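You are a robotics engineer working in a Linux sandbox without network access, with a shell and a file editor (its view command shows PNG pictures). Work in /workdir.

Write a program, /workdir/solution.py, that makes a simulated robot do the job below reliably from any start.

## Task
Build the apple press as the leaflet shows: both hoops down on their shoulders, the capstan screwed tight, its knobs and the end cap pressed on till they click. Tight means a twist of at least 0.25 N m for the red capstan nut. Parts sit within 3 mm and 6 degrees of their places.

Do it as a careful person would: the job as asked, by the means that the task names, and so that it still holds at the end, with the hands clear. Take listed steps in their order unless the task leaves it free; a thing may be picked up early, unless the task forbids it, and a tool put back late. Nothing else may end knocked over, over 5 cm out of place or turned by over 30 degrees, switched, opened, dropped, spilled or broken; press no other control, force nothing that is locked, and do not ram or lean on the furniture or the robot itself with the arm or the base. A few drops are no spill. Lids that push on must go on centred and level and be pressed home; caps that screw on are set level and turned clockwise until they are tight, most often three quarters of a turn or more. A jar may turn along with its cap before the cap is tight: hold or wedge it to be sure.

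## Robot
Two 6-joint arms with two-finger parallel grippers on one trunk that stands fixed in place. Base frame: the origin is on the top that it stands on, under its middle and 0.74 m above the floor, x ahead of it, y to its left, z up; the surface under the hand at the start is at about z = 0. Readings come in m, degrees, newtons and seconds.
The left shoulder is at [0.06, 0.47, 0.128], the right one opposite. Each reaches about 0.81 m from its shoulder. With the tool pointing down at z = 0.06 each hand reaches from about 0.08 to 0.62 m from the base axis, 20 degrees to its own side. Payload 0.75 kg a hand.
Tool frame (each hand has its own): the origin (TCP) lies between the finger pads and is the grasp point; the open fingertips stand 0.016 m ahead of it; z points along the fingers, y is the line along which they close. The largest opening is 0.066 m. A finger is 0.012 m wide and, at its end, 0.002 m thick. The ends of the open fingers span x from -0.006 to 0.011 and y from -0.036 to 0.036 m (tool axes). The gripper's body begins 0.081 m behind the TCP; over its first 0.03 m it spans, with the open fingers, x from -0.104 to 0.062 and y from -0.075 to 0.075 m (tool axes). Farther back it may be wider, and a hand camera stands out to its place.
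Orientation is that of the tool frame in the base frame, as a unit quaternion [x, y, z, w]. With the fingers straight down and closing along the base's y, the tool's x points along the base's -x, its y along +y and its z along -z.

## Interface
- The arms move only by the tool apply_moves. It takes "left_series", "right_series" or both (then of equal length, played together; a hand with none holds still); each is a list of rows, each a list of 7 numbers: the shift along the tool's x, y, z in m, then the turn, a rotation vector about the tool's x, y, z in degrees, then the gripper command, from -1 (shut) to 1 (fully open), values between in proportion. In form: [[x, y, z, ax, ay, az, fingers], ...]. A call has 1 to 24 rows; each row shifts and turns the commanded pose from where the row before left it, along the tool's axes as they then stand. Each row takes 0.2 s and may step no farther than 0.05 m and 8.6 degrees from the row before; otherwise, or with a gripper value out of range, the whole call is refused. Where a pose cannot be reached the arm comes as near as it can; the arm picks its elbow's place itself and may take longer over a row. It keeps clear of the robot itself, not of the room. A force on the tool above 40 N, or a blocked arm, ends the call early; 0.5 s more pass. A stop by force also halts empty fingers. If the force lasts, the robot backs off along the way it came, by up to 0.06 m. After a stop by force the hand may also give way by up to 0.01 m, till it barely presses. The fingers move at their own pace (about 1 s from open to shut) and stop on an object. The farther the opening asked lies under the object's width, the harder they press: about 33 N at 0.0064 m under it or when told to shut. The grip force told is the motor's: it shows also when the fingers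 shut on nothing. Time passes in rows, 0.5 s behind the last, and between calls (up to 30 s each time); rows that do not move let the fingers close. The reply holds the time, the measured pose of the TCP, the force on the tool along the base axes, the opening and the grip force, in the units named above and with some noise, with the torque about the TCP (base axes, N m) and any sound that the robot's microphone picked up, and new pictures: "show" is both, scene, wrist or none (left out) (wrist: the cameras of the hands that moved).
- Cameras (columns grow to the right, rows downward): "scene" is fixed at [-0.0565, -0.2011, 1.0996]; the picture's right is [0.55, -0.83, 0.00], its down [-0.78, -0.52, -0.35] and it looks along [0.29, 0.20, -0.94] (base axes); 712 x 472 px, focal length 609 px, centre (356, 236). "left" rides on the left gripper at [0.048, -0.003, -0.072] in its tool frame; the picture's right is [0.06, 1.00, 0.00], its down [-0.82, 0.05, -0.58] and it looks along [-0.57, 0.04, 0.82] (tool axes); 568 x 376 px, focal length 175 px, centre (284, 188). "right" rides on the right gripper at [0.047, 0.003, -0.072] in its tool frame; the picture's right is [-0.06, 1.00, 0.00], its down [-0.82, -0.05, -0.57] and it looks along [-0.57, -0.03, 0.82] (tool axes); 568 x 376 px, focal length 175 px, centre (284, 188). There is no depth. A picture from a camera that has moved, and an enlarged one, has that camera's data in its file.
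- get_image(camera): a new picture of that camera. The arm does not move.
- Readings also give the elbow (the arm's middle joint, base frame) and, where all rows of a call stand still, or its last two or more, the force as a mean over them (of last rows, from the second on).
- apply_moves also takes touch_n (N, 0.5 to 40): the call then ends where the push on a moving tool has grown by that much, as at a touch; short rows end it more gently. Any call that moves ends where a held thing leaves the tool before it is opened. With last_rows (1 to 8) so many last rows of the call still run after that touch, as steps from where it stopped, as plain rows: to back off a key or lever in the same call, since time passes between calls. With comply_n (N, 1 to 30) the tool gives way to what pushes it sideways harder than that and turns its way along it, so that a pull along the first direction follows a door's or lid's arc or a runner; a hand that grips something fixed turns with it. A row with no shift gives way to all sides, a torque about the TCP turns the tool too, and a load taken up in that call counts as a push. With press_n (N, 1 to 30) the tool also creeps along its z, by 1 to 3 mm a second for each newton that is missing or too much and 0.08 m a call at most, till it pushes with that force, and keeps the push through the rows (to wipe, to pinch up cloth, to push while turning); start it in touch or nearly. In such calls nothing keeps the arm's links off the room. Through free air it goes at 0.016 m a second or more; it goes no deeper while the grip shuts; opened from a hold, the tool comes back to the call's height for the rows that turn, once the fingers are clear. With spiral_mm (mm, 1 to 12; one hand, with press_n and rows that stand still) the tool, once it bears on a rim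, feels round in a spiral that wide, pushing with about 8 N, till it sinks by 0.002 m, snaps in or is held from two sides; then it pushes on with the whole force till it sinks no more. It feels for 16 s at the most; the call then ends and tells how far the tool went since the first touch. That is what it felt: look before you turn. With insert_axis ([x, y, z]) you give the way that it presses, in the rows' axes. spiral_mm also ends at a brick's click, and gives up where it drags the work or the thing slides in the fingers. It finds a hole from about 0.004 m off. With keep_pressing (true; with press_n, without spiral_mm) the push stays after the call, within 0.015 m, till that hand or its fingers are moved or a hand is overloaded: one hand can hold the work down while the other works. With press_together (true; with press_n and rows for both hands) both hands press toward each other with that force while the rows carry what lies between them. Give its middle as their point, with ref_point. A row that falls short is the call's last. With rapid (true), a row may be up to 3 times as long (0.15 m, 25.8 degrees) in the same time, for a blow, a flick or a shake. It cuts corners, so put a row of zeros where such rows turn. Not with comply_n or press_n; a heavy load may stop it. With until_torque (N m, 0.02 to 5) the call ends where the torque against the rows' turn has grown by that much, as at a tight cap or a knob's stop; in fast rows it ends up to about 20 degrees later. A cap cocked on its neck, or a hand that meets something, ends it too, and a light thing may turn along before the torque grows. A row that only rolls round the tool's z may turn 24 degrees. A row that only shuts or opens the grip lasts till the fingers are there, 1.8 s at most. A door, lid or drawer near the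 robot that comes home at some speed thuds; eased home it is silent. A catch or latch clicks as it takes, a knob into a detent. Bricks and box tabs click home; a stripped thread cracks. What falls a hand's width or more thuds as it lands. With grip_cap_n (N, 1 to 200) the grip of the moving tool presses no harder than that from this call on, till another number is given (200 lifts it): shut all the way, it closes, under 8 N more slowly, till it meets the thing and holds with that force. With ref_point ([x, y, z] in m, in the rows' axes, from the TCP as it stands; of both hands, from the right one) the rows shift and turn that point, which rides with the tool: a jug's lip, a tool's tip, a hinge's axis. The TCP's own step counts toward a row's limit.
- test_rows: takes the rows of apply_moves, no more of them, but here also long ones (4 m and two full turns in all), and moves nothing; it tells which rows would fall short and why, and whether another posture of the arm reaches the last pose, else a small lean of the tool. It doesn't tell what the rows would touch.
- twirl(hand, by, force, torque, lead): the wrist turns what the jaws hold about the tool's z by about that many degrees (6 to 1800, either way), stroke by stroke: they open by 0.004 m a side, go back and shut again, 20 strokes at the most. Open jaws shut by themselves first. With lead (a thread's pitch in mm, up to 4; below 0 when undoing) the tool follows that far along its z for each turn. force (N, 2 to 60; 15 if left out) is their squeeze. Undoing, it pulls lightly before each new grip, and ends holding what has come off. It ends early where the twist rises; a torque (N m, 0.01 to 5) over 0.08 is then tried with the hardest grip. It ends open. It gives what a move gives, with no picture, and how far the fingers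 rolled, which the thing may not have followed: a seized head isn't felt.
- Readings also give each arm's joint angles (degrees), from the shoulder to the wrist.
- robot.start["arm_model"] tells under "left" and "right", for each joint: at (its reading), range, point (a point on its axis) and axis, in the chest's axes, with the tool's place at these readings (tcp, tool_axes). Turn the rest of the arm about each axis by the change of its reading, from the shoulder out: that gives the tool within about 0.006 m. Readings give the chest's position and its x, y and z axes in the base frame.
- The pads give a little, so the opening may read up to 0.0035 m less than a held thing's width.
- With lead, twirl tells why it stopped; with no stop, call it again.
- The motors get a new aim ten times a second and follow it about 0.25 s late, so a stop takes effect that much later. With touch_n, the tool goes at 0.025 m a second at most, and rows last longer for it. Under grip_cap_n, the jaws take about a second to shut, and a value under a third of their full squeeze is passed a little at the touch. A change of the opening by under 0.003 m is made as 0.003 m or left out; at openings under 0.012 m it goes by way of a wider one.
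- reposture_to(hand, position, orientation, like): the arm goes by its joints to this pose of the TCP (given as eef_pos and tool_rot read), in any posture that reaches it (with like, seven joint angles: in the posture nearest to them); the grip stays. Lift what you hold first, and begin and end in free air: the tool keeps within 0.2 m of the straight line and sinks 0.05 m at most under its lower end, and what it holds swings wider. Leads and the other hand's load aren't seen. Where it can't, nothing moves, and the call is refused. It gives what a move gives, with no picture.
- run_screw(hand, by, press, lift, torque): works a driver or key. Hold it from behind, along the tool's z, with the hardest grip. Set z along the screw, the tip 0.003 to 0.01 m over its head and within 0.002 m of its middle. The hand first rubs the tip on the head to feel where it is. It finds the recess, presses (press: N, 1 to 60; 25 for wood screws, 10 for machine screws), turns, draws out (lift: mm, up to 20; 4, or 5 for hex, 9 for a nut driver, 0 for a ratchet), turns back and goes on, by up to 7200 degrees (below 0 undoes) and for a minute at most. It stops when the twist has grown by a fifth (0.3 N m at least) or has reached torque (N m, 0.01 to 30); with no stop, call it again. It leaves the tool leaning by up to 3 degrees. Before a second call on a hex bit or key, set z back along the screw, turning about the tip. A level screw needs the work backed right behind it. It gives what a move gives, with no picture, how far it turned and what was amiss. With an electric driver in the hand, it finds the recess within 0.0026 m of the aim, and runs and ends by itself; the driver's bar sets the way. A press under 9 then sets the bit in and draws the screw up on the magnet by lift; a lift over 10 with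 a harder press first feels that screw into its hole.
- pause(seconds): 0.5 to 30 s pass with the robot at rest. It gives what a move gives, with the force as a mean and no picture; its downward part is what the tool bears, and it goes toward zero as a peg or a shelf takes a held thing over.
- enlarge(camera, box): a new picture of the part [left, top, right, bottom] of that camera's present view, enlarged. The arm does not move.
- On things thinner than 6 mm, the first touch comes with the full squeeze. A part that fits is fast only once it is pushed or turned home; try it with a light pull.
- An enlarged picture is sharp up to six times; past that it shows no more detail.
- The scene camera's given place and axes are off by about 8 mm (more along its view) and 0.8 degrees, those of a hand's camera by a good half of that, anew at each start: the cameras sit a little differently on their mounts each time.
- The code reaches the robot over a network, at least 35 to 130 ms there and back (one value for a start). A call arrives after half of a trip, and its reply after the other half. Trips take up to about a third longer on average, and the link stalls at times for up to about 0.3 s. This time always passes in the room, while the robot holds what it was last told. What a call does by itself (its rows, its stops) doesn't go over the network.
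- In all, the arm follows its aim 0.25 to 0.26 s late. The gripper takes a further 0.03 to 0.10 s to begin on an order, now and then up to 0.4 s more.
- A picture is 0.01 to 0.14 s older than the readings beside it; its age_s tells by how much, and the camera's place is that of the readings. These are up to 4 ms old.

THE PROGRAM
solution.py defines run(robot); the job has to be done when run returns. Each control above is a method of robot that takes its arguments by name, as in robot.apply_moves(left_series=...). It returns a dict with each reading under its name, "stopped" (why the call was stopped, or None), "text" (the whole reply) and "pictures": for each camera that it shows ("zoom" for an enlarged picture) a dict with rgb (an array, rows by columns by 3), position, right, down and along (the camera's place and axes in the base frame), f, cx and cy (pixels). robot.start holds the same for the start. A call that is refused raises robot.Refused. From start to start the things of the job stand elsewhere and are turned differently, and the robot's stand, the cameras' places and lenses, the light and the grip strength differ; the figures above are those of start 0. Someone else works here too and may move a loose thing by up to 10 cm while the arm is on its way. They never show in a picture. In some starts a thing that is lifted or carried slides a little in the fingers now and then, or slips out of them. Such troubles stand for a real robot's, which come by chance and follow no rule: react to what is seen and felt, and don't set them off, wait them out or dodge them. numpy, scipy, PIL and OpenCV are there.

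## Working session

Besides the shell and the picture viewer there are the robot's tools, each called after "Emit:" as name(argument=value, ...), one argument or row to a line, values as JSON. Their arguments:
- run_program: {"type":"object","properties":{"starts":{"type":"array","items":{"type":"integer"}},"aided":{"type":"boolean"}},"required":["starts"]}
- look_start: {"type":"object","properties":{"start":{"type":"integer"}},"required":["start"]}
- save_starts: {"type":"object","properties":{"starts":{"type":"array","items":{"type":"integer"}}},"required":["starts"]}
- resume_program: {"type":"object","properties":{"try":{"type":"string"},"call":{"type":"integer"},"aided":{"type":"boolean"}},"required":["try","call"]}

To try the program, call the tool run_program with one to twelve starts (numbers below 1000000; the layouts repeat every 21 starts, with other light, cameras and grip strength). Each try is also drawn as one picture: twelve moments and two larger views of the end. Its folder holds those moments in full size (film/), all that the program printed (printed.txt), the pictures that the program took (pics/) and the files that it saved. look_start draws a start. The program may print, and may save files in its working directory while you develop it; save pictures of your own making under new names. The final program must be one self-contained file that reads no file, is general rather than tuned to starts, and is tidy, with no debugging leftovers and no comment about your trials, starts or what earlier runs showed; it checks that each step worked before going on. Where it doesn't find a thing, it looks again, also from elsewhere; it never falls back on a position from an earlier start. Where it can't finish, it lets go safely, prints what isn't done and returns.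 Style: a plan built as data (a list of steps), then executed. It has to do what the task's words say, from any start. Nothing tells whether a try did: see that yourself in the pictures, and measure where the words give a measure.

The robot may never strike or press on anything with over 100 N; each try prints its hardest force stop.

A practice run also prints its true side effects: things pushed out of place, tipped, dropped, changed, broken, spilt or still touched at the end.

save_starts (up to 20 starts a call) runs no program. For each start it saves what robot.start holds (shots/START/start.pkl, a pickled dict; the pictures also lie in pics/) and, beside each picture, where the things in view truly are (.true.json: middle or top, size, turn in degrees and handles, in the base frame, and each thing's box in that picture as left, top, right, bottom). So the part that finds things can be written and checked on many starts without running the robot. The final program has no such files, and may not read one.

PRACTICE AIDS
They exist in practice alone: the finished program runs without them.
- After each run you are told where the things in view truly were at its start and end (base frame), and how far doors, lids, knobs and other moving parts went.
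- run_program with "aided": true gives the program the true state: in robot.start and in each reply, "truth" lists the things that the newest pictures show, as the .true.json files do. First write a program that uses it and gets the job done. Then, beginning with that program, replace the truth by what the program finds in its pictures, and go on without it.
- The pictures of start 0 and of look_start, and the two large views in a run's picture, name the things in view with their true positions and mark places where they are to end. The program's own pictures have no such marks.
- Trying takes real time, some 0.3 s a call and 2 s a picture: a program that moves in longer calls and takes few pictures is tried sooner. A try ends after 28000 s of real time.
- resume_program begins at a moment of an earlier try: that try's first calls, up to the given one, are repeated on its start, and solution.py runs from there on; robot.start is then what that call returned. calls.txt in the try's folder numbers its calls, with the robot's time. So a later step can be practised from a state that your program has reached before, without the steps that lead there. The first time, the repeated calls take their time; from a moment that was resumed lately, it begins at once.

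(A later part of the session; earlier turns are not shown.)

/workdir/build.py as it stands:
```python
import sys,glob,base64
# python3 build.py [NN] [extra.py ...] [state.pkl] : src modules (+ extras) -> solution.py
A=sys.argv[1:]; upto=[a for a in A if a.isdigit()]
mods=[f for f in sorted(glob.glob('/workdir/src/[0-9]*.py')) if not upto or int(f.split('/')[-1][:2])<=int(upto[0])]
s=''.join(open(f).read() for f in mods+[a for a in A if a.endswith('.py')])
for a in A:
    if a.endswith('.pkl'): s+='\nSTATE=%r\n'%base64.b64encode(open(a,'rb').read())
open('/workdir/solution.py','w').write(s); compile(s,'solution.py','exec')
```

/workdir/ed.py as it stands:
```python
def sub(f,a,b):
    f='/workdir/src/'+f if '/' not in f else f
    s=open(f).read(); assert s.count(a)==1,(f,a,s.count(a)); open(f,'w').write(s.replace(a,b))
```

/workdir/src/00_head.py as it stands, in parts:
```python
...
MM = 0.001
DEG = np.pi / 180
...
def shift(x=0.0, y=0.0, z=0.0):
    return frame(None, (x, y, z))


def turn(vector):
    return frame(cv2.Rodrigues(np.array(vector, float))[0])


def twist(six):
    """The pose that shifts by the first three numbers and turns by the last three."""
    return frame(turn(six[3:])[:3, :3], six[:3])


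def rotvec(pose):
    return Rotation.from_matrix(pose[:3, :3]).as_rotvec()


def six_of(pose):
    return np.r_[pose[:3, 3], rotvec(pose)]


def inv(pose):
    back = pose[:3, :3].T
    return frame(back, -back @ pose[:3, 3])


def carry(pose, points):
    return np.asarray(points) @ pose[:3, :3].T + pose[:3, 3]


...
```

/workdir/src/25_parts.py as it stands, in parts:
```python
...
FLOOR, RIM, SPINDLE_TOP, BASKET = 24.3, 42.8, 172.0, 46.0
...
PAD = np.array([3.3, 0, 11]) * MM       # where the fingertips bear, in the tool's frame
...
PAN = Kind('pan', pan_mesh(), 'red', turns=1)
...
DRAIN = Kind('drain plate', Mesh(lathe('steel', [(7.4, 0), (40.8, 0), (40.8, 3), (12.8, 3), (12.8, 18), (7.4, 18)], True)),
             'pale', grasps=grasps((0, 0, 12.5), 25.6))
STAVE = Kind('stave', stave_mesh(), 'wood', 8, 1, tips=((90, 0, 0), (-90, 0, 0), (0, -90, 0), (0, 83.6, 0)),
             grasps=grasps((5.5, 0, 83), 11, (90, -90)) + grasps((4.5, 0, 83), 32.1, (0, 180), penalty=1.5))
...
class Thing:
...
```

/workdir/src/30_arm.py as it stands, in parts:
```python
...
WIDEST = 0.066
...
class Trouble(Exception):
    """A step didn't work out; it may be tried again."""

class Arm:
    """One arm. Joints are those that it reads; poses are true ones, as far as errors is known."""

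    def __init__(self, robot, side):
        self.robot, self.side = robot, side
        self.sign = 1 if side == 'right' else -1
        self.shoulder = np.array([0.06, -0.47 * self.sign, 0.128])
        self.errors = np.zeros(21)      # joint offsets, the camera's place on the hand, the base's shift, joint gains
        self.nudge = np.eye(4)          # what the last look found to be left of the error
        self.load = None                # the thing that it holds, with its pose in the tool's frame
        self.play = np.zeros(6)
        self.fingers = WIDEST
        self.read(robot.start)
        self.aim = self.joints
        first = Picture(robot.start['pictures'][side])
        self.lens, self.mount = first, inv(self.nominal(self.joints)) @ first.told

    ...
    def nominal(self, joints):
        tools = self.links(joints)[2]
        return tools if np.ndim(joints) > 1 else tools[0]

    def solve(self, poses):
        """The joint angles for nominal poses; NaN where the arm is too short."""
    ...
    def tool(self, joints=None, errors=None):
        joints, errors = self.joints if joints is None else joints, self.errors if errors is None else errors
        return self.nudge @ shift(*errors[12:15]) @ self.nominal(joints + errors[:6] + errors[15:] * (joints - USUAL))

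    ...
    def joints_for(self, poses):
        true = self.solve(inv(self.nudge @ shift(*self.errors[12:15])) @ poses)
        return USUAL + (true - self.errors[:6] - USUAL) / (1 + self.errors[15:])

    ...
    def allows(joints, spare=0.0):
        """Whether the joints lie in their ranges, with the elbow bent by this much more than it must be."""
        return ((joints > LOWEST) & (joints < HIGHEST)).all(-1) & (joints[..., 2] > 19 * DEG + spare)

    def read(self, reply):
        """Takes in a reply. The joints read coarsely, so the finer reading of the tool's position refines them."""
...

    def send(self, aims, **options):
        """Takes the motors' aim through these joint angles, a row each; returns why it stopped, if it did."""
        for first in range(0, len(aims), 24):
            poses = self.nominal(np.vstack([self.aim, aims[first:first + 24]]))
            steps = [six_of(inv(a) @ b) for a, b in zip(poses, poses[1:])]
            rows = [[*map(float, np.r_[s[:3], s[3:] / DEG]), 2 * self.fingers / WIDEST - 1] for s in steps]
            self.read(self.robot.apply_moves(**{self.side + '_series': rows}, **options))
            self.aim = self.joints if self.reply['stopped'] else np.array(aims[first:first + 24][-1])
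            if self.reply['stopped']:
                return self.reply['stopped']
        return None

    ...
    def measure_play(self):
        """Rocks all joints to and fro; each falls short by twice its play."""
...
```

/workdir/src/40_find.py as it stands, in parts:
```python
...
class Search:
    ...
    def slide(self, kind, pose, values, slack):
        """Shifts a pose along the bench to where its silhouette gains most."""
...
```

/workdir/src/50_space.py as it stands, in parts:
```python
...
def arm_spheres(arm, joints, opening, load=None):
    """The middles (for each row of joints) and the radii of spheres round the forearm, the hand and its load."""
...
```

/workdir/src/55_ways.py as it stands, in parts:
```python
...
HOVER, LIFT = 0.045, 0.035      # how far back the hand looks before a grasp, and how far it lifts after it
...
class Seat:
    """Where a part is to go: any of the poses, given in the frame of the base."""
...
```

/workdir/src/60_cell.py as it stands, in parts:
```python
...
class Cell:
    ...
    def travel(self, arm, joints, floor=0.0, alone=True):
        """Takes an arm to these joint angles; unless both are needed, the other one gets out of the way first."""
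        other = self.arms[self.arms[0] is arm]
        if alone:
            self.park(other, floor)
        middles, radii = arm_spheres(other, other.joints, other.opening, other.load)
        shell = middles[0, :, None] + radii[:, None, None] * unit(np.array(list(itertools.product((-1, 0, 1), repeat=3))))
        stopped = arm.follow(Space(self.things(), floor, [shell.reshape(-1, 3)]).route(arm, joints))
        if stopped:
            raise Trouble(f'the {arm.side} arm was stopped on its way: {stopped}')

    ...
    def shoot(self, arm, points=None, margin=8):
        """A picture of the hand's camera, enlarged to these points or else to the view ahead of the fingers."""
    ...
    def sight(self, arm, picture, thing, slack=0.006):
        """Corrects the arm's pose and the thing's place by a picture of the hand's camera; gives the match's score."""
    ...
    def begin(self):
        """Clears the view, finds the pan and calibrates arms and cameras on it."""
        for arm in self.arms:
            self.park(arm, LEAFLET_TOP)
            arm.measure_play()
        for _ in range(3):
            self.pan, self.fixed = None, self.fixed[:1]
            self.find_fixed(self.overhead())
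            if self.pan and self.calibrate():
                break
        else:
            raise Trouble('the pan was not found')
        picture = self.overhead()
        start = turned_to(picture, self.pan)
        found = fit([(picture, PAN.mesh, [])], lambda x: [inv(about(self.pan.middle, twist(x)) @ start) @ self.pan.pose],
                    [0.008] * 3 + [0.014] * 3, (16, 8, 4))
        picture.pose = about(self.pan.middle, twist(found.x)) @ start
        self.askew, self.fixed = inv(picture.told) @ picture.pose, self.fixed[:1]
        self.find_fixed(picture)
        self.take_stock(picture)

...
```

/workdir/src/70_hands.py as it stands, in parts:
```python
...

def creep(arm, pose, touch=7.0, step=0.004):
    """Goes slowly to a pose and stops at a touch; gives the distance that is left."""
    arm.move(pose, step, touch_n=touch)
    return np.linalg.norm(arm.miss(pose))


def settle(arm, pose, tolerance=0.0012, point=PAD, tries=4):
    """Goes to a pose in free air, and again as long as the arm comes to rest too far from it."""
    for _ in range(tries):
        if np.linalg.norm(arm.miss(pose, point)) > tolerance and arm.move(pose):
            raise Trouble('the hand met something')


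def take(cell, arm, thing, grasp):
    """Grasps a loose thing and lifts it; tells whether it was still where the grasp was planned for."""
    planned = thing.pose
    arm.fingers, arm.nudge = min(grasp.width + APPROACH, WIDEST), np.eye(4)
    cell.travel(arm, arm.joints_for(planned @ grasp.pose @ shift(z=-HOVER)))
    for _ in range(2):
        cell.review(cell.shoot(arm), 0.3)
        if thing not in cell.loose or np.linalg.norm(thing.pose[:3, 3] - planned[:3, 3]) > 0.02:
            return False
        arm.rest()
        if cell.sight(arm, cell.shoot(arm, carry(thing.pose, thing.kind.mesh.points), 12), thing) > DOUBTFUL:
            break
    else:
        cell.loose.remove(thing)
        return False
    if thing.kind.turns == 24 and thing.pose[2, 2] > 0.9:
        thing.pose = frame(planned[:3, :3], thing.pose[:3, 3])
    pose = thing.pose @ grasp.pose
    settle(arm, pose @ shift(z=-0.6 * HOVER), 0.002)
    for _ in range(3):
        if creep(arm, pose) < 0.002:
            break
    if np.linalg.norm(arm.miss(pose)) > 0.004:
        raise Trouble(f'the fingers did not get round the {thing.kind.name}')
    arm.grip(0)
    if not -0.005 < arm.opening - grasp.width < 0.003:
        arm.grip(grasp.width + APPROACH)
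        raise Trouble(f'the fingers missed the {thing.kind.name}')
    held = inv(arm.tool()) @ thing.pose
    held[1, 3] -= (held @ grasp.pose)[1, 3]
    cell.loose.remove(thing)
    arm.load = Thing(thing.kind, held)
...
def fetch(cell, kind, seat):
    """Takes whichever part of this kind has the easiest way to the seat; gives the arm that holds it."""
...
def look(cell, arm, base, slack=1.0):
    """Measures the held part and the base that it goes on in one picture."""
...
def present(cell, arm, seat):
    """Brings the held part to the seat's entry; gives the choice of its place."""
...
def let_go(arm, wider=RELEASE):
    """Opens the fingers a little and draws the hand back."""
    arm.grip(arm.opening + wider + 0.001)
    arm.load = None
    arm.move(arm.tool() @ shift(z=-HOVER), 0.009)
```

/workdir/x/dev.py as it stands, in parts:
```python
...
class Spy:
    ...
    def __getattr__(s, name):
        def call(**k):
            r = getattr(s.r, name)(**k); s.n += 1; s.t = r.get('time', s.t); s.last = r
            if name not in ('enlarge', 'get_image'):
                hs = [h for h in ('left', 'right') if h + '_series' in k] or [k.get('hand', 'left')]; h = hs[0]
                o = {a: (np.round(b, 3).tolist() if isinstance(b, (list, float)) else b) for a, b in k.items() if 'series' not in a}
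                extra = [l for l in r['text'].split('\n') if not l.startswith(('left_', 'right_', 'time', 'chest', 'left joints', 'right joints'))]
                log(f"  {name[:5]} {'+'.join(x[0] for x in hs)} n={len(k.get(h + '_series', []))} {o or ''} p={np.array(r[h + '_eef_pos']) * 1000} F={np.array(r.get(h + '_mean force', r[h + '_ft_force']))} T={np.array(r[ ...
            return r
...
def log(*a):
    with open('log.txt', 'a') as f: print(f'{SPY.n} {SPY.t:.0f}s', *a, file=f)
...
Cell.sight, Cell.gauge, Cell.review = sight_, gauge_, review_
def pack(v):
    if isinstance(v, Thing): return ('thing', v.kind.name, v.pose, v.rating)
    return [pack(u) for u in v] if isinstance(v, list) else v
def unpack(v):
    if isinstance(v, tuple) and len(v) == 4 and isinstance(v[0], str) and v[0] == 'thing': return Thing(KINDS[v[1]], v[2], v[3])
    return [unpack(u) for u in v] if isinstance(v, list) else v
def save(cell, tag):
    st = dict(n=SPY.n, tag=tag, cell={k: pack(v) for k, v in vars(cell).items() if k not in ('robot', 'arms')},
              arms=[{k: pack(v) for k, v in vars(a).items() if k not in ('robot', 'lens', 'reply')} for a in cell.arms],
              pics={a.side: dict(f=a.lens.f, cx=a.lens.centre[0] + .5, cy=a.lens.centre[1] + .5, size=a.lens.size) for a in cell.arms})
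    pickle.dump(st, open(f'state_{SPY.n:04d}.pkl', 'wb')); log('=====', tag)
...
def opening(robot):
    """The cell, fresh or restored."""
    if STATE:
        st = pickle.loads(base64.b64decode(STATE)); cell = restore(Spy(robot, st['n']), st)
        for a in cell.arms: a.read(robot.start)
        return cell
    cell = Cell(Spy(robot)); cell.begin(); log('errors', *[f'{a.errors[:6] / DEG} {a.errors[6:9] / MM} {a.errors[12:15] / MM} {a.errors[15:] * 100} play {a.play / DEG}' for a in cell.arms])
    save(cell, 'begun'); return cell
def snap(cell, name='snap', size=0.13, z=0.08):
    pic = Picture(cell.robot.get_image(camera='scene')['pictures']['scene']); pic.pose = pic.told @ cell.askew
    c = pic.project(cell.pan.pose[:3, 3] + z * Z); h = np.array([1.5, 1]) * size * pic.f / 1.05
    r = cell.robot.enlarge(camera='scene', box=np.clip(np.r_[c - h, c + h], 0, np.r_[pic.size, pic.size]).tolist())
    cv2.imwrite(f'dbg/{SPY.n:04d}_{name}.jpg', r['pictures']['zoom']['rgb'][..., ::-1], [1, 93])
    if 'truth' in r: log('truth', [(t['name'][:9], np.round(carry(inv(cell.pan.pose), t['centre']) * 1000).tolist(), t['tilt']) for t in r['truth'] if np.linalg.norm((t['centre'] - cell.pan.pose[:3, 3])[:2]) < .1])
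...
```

```bash
cd /workdir && python3 - <<'E'
s=open('src/30_arm.py').read()
i=s.index("    def send(self, aims")
s=s[:i]+'''    def slopes(self, point):
        """How a point of the tool's frame shifts, and how the tool turns, with each joint."""
        poses = self.tool(self.joints + 1e-5 * np.eye(7, 6)) @ shift(*point)
        return np.array([np.r_[(pose - poses[6])[:3, 3], rotvec(pose @ inv(poses[6]))] for pose in poses[:6]]).T / 1e-5

    def rows(self, aims):
        """The rows that take the motors' aim through these joint angles."""
        poses, rows = self.nominal(np.vstack([self.aim, aims])), []
        for a, b in zip(poses, poses[1:]):
            step = six_of(inv(a) @ b)
            count = int(max(np.linalg.norm(step[:3]) / 0.049, np.linalg.norm(step[3:]) / (8.5 * DEG))) + 1
            for k in range(count):
                part = six_of(inv(twist(step * k / count)) @ twist(step * (k + 1) / count))
                rows.append([*np.round(np.r_[part[:3], part[3:] / DEG], 9).tolist(), 2 * self.fingers / WIDEST - 1])
        return rows

    def send(self, aims, **options):
        """Takes the motors' aim through these joint angles; returns why it stopped, if it did."""
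        rows = self.rows(aims)
        for first in range(0, len(rows), 24):
            self.read(self.robot.apply_moves(**{self.side + '_series': rows[first:first + 24]}, **options))
            if self.reply['stopped']:
                self.aim, self.adrift = self.joints + self.lag.at(self.joints, 0), True
                return self.reply['stopped']
        self.aim = aims[-1]
        return None

    def anchor(self):
        """Gives the motors a known aim again, where the arm stands in free air."""
        aim = self.joints + self.lag.at(self.joints, 0)
        pose = self.nominal(aim)
        try:
            self.read(self.robot.reposture_to(hand=self.side, position=pose[:3, 3].tolist(), like=np.insert(aim / DEG, 2, 0).tolist(),
                                              orientation=Rotation.from_matrix(pose[:3, :3]).as_quat().tolist()))
        except self.robot.Refused:
            return
        self.aim, self.adrift = aim, bool(self.reply['stopped'])

    def follow(self, path, free=True, **options):
        """Moves through these joint angles, aiming ahead of each joint by its lag.

        In free air the aim then goes back to where friction holds the joints still, and the lag is learnt.
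        """
        start, ways, runs, aims = self.joints, np.zeros(6), np.zeros(6), []
        for before, joints in zip([start, *path], path):
            step = joints - before
            ways, runs = np.clip(ways + step / (0.04 * DEG), -1, 1), step + runs * (runs * step >= 0)
            aims.append(joints + self.lag.at(joints, ways))
        rest = [aims[-1], aims[-1], path[-1] + self.lag.at(path[-1], 0)] if free else []
        stopped = self.send(aims + rest, **options)
        if free and not stopped:
            self.lag.forget(np.abs(self.joints - start).max())
            direct = np.abs(runs - (path[-1] - start)) < 1e-6
            self.lag.learn(self.joints, ways, aims[-1] - self.joints, np.abs(runs) > np.where(direct, 0.08, 0.8) * DEG)
        return stopped

    def move(self, pose, step=0.012, **options):
        """Takes the tool along a straight line; returns why it stopped, if it did."""
        start = self.tool()
        way = six_of(inv(start) @ pose)
        count = int(max(np.linalg.norm(way[:3]) / step, np.linalg.norm(way[3:]) / (4 * DEG))) + 1
        path = self.joints_for(np.array([start @ twist(way * (k + 1) / count) for k in range(count)]))
        if not self.allows(path, -4 * DEG).all():
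            raise Trouble('a place is out of reach')
        return self.follow(path, **options)

    def inch(self, point, offset):
        """Shifts a point of the tool's frame a little sideways by the two joints that do it best."""
        slopes = self.slopes(point)[:2]
        pair = max(([0, 3], [0, 4], [3, 4]), key=lambda pair: abs(np.linalg.det(slopes[:, pair])))
        step = np.zeros(6)
        step[pair] = np.linalg.solve(slopes[:, pair], offset[:2])
        self.follow([self.joints + step * (np.abs(step) * np.linalg.norm(slopes, axis=0) > 0.25 * MM)])

    def miss(self, pose, point=PAD):
        """How far a point of the tool's frame is from where this pose would have it."""
        return carry(pose, point) - carry(self.tool(), point)

    def grip(self, opening):
        self.fingers = float(np.clip(opening, 0, WIDEST))
        self.send([self.aim])
'''
s=s.replace('''        self.play = np.zeros(6)
''','''        self.lag, self.adrift = Lag(), True     # adrift: the motors' aim is only roughly known
''')
s=s.replace('''class Arm:''','''class Lag:
    """How far each joint stays behind its aim: by its weight, by friction, and by a rest that holds only nearby."""

    def __init__(self):
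        self.sizes = np.radians([[0, 0.22, 0], [-0.92, 0.58, 0], [-0.35, 0.5, 0], [0.58, 0.19, 0], [-0.26, 0.19, 0], [0, 0.33, 0]])
        self.doubts = np.array([np.diag(np.maximum(0.3 * row, 0.1 * DEG) ** 2) for row in np.abs(self.sizes)])

    @staticmethod
    def terms(joints, ways):
        weight, rubbing = np.ones(6), np.ones(6)
        weight[1] = (np.sin(joints[1] + 0.2) + np.sin(joints[1] + joints[2])) / 1.17
        weight[3] = np.sin(joints[3]) * np.sin(joints[4]) * np.sin(joints[1] + joints[2])
        rubbing[1] = 0.1 + 0.9 * abs(weight[1])
        return np.c_[weight, ways * rubbing, np.ones(6)]

    def at(self, joints, ways):
        return (self.terms(joints, ways) * self.sizes).sum(1)

    def forget(self, moved):
        kept = np.exp(-moved / (30 * DEG))
        self.sizes[:, 2] *= kept
        self.doubts *= np.outer([1, 1, kept], [1, 1, kept])
        self.doubts[:, 2, 2] += (1.03 - kept ** 2) * (0.15 * DEG) ** 2

    def learn(self, joints, ways, behind, chosen):
        errors = behind - self.at(joints, ways)
        for k in np.flatnonzero(chosen & (np.abs(errors) < 1.2 * DEG)):
            terms = self.terms(joints, ways)[k]
            gain = self.doubts[k] @ terms / (terms @ self.doubts[k] @ terms + (0.11 * DEG) ** 2)
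            self.sizes[k] += gain * errors[k]
            self.doubts[k] -= np.outer(gain, terms @ self.doubts[k])


class Arm:''')
open('src/30_arm.py','w').write(s)
from ed import sub
sub('60_cell.py','''        middles, radii = arm_spheres(other''','''        if arm.adrift:
            arm.anchor()
        middles, radii = arm_spheres(other''')
sub('60_cell.py',"            arm.measure_play()\n","")
sub('70_hands.py',"        arm.rest()\n","")
sub('70_hands.py','''def creep(arm, pose, touch=7.0, step=0.004):
    """Goes slowly to a pose and stops at a touch; gives the distance that is left."""
    arm.move(pose, step, touch_n=touch)
    return np.linalg.norm(arm.miss(pose))
''','''def creep(arm, pose, **options):
    """Goes slowly to a pose unless it meets something hard; gives the distance that is left."""
    arm.move(pose, 0.005, touch_n=20, **options)
    return np.linalg.norm(arm.miss(pose))
''')
sub('70_hands.py','''    settle(arm, pose @ shift(z=-0.6 * HOVER), 0.002)
    for _ in range(3):
        if creep(arm, pose) < 0.002:
            break
    if np.linalg.norm(arm.miss(pose)) > 0.004:
''','''    settle(arm, pose @ shift(z=-0.6 * HOVER), 0.0025, tries=2)
    if 0.0018 < creep(arm, pose) < 0.006:
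        creep(arm, pose)
    if np.linalg.norm(arm.miss(pose)) > 0.004:
''')
sub('x/dev.py',"play {a.play / DEG}","lag {(a.lag.sizes.T / DEG).round(2).tolist()}")
sub('x/dev.py',"    if isinstance(v, Thing): return","    if isinstance(v, Lag): return {'lag': dict(vars(v))}\n    if isinstance(v, Thing): return")
sub('x/dev.py',"def unpack(v):\n","def unpack(v):\n    if isinstance(v, dict) and 'lag' in v: l = Lag(); vars(l).update(v['lag']); return l\n")
sub('x/dev.py',"def pack(v):",'''_follow = Arm.follow
def follow_(s, path, *a, **k):
    r = _follow(s, path, *a, **k); log(f'    miss {(s.tool(path[-1]) - s.tool())[:3, 3] / MM} q {(path[-1] - s.joints) / DEG} at {(s.joints / DEG).round()}'); return r
Arm.follow = follow_
def pack(v):''')
sub('x/dev.py',"s.n += 1;","s.n += 1;")
E
cat > x/e1.py <<'E'

def pocket(pan,k): return Seat(pan,np.array([turn(k*45*DEG*Z)@shift(BASKET*MM,0,FLOOR*MM)]),0.028,0.008,((0,0,0),(0.035,0,0.005),(0,0,0.085)))
def stack(pan,kind,z,drop): return Seat(pan,shift(z=z*MM)@kind.twins,(SPINDLE_TOP+10-z)*MM,drop*MM)
def insert(cell,arm,seat,mouth,tol):
    """mouth: height above the place at which it starts to go in"""
    ch=present(cell,arm,seat); kind=arm.load.kind; foot=np.array([.0095,0,0])*(kind is STAVE)
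    at=lambda h: shift(z=h)@seat.base.pose@ch.pose@inv(arm.load.pose)
    point=lambda: carry(arm.load.pose,foot)
    err=lambda: -(seat.base.pose@ch.pose)[:3,:3].T@arm.miss(at(0),point())/MM
    tilt=lambda: rotvec(inv(seat.base.pose@ch.pose)@arm.tool()@arm.load.pose)/DEG
    for peck in range(6):
        arm.move(at(mouth+0.0035),0.005)
        if peck: look(cell,arm,seat.base,0.4)
        for _ in range(5):
            off=arm.miss(at(0),point())
            if np.abs(err()[:2]).max()<tol: break
            arm.inch(point(),off)
        log('over',err(),tilt(),'drop',ch.drop)
        off=arm.miss(at(mouth-0.006),point()); arm.move(shift(*off*[.3,.3,1])@arm.tool(),0.003,free=False); log('crept',err(),tilt())
        if err()[2]<mouth/MM-2.5: break
        snap(cell)
    else: raise Trouble('no way in')
    if err()[2]>ch.drop/MM+2:
        creep(arm,at(ch.drop),free=False); log('down',err(),tilt())
    snap(cell); let_go(arm); cell.built.append(Thing(kind,seat.base.pose@ch.pose)); 
    cell.sight(arm,cell.shoot(arm,carry(cell.pan.pose,PAN.mesh.points)),cell.pan); snap(cell)
def experiment(cell):
    if not cell.built:
        seat=stack(cell.pan,DRAIN,25,90); arm=fetch(cell,DRAIN,seat); save(cell,'has drain'); insert(cell,arm,seat,(SPINDLE_TOP-25)*MM,1); save(cell,'drain on')
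    for k in (7,6,3,2):
        seat=pocket(cell.pan,k); arm=fetch(cell,STAVE,seat); save(cell,'has stave'); insert(cell,arm,seat,(RIM-FLOOR)*MM,.45); save(cell,'stave in')
E
python3 build.py x/dev.py x/e1.py
```

```text
(no output)
```

Emit:
run_program(
  starts=[0,5],
  aided=true,
)

```text
start 0: the program ran to its end; ended at 304 s after 206 calls; force stops 0; side effects: ap stave2 is still touched; picture: runs/017_start0/film.png
truly, at the start (base frame, m): red press pan middle [0.336, -0.022, 0.086], turned -89.0 degrees; oak stave middle [0.291, 0.377, 0.049], turned -13.0 degrees; oak stave middle [0.496, 0.286, 0.049], turned 32.0 degrees; oak stave middle [0.088, 0.23, 0.049], turned -15.0 degrees; oak stave middle [0.067, 0.296, 0.049], turned -106.0 degrees; oak stave middle [0.506, 0.059, 0.049], turned -46.0 degrees; oak stave middle [0.443, 0.221, 0.049], turned 20.0 degrees; oak stave middle [0.437, 0.367, 0.049], turned -173.0 degrees; oak stave middle [0.089, 0.177, 0.049], turned 21.0 degrees; steel drain plate middle [0.392, -0.188, 0.009], turned -73.0 degrees; black hoop middle [0.193, -0.344, 0.009], turned -8.0 degrees; silver hoop middle [0.601, 0.279, 0.007], turned 1.0 degrees; wooden press plate middle [0.164, 0.034, 0.014], turned -90.0 degrees; round beech block middle [0.399, 0.153, 0.014], turned -130.0 degrees; round beech block middle [0.52, 0.153, 0.014], turned 174.0 degrees; brass thrust washer middle [0.316, -0.403, 0.005], turned -103.0 degrees
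truly, at the end (base frame, m): red press pan middle [0.336, -0.022, 0.086], turned -89.0 degrees; oak stave middle [0.291, 0.377, 0.049], turned -13.0 degrees; oak stave middle [0.496, 0.286, 0.049], turned 32.0 degrees; oak stave middle [0.352, -0.078, 0.091], turned -179.0 degrees; oak stave middle [0.067, 0.296, 0.049], turned -106.0 degrees; oak stave middle [0.506, 0.059, 0.049], turned -46.0 degrees; oak stave middle [0.443, 0.221, 0.049], turned 20.0 degrees; oak stave middle [0.437, 0.367, 0.049], turned -173.0 degrees; oak stave middle [0.387, -0.061, 0.075], turned -134.0 degrees; steel drain plate middle [0.347, -0.023, 0.035], turned -46.0 degrees; black hoop middle [0.193, -0.344, 0.009], turned -8.0 degrees; silver hoop middle [0.601, 0.279, 0.007], turned 1.0 degrees; wooden press plate middle [0.164, 0.034, 0.014], turned -90.0 degrees; round beech block middle [0.399, 0.153, 0.014], turned -130.0 degrees; round beech block middle [0.52, 0.153, 0.014], turned 174.0 degrees; brass thrust washer middle [0.316, -0.403, 0.005], turned -103.0 degrees
EXC Trouble('no way in')

start 5: the program ran to its end; ended at 246 s after 137 calls; force stops 0; side effects: none; picture: runs/017_start5/film.png
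truly, at the start (base frame, m): red press pan middle [0.351, 0.061, 0.086], turned -91.0 degrees; oak stave middle [0.458, 0.472, 0.049], turned 52.0 degrees; oak stave middle [0.219, 0.27, 0.057], turned -90.0 degrees; oak stave middle [0.133, 0.265, 0.049], turned -114.0 degrees; oak stave middle [0.268, 0.495, 0.049], turned -50.0 degrees; oak stave middle [0.415, 0.219, 0.049], turned -7.0 degrees; oak stave middle [0.36, 0.201, 0.049], turned -160.0 degrees; oak stave middle [0.349, 0.485, 0.049], turned 44.0 degrees; steel drain plate middle [0.136, -0.069, 0.009], turned -33.0 degrees; black hoop middle [0.226, -0.354, 0.009], turned -92.0 degrees; silver hoop middle [0.428, 0.347, 0.007], turned -92.0 degrees; wooden press plate middle [0.27, -0.166, 0.014], turned 86.0 degrees; round beech block middle [0.033, 0.305, 0.014], turned 45.0 degrees; round beech block middle [0.495, 0.161, 0.014], turned -94.0 degrees; brass thrust washer middle [0.478, -0.119, 0.005], turned -126.0 degrees; red capstan nut middle [0.501, -0.22, 0.016], turned -109.0 degrees
truly, at the end (base frame, m): red press pan middle [0.351, 0.061, 0.086], turned -91.0 degrees; oak stave middle [0.458, 0.472, 0.049], turned 52.0 degrees; oak stave middle [0.219, 0.27, 0.057], turned -90.0 degrees; oak stave middle [0.133, 0.265, 0.049], turned -114.0 degrees; oak stave middle [0.268, 0.495, 0.049], turned -50.0 degrees; oak stave middle [0.415, 0.219, 0.049], turned -7.0 degrees; oak stave middle [0.36, 0.201, 0.049], turned -160.0 degrees; oak stave middle [0.349, 0.485, 0.049], turned 44.0 degrees; steel drain plate middle [0.216, -0.045, 0.009], turned -17.0 degrees; black hoop middle [0.226, -0.354, 0.009], turned -92.0 degrees; silver hoop middle [0.428, 0.347, 0.007], turned -92.0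 degrees; wooden press plate middle [0.27, -0.166, 0.014], turned 86.0 degrees; round beech block middle [0.033, 0.305, 0.014], turned 45.0 degrees; round beech block middle [0.495, 0.161, 0.014], turned -94.0 degrees; brass thrust washer middle [0.478, -0.119, 0.005], turned -126.0 degrees; red capstan nut middle [0.501, -0.22, 0.016], turned -109.0 degrees
EXC Trouble('the left arm was stopped on its way: stopped in row 7 (left hand): the held thing left the tool; the commanded pose is now the measured one')
```

```bash
cd /workdir && ls src x && wc -l src/* x/* && cat build.py
```

```text
src:
00_head.py
10_mesh.py
20_fit.py
25_parts.py
30_arm.py
40_find.py
50_space.py
55_ways.py
60_cell.py
70_hands.py

x:
dev.py
e1.py
e2.py
logdata.py
play.py
   90 src/00_head.py
   77 src/10_mesh.py
  178 src/20_fit.py
  151 src/25_parts.py
  205 src/30_arm.py
  188 src/40_find.py
   94 src/50_space.py
  128 src/55_ways.py
  290 src/60_cell.py
  109 src/70_hands.py
   92 x/dev.py
   31 x/e1.py
   18 x/e2.py
   44 x/logdata.py
   22 x/play.py
 1717 total
import sys,glob,base64
# python3 build.py [NN] [extra.py ...] [state.pkl] : src modules (+ extras) -> solution.py
A=sys.argv[1:]; upto=[a for a in A if a.isdigit()]
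mods=[f for f in sorted(glob.glob('/workdir/src/[0-9]*.py')) if not upto or int(f.split('/')[-1][:2])<=int(upto[0])]
s=''.join(open(f).read() for f in mods+[a for a in A if a.endswith('.py')])
for a in A:
    if a.endswith('.pkl'): s+='\nSTATE=%r\n'%base64.b64encode(open(a,'rb').read())
open('/workdir/solution.py','w').write(s); compile(s,'solution.py','exec')
```

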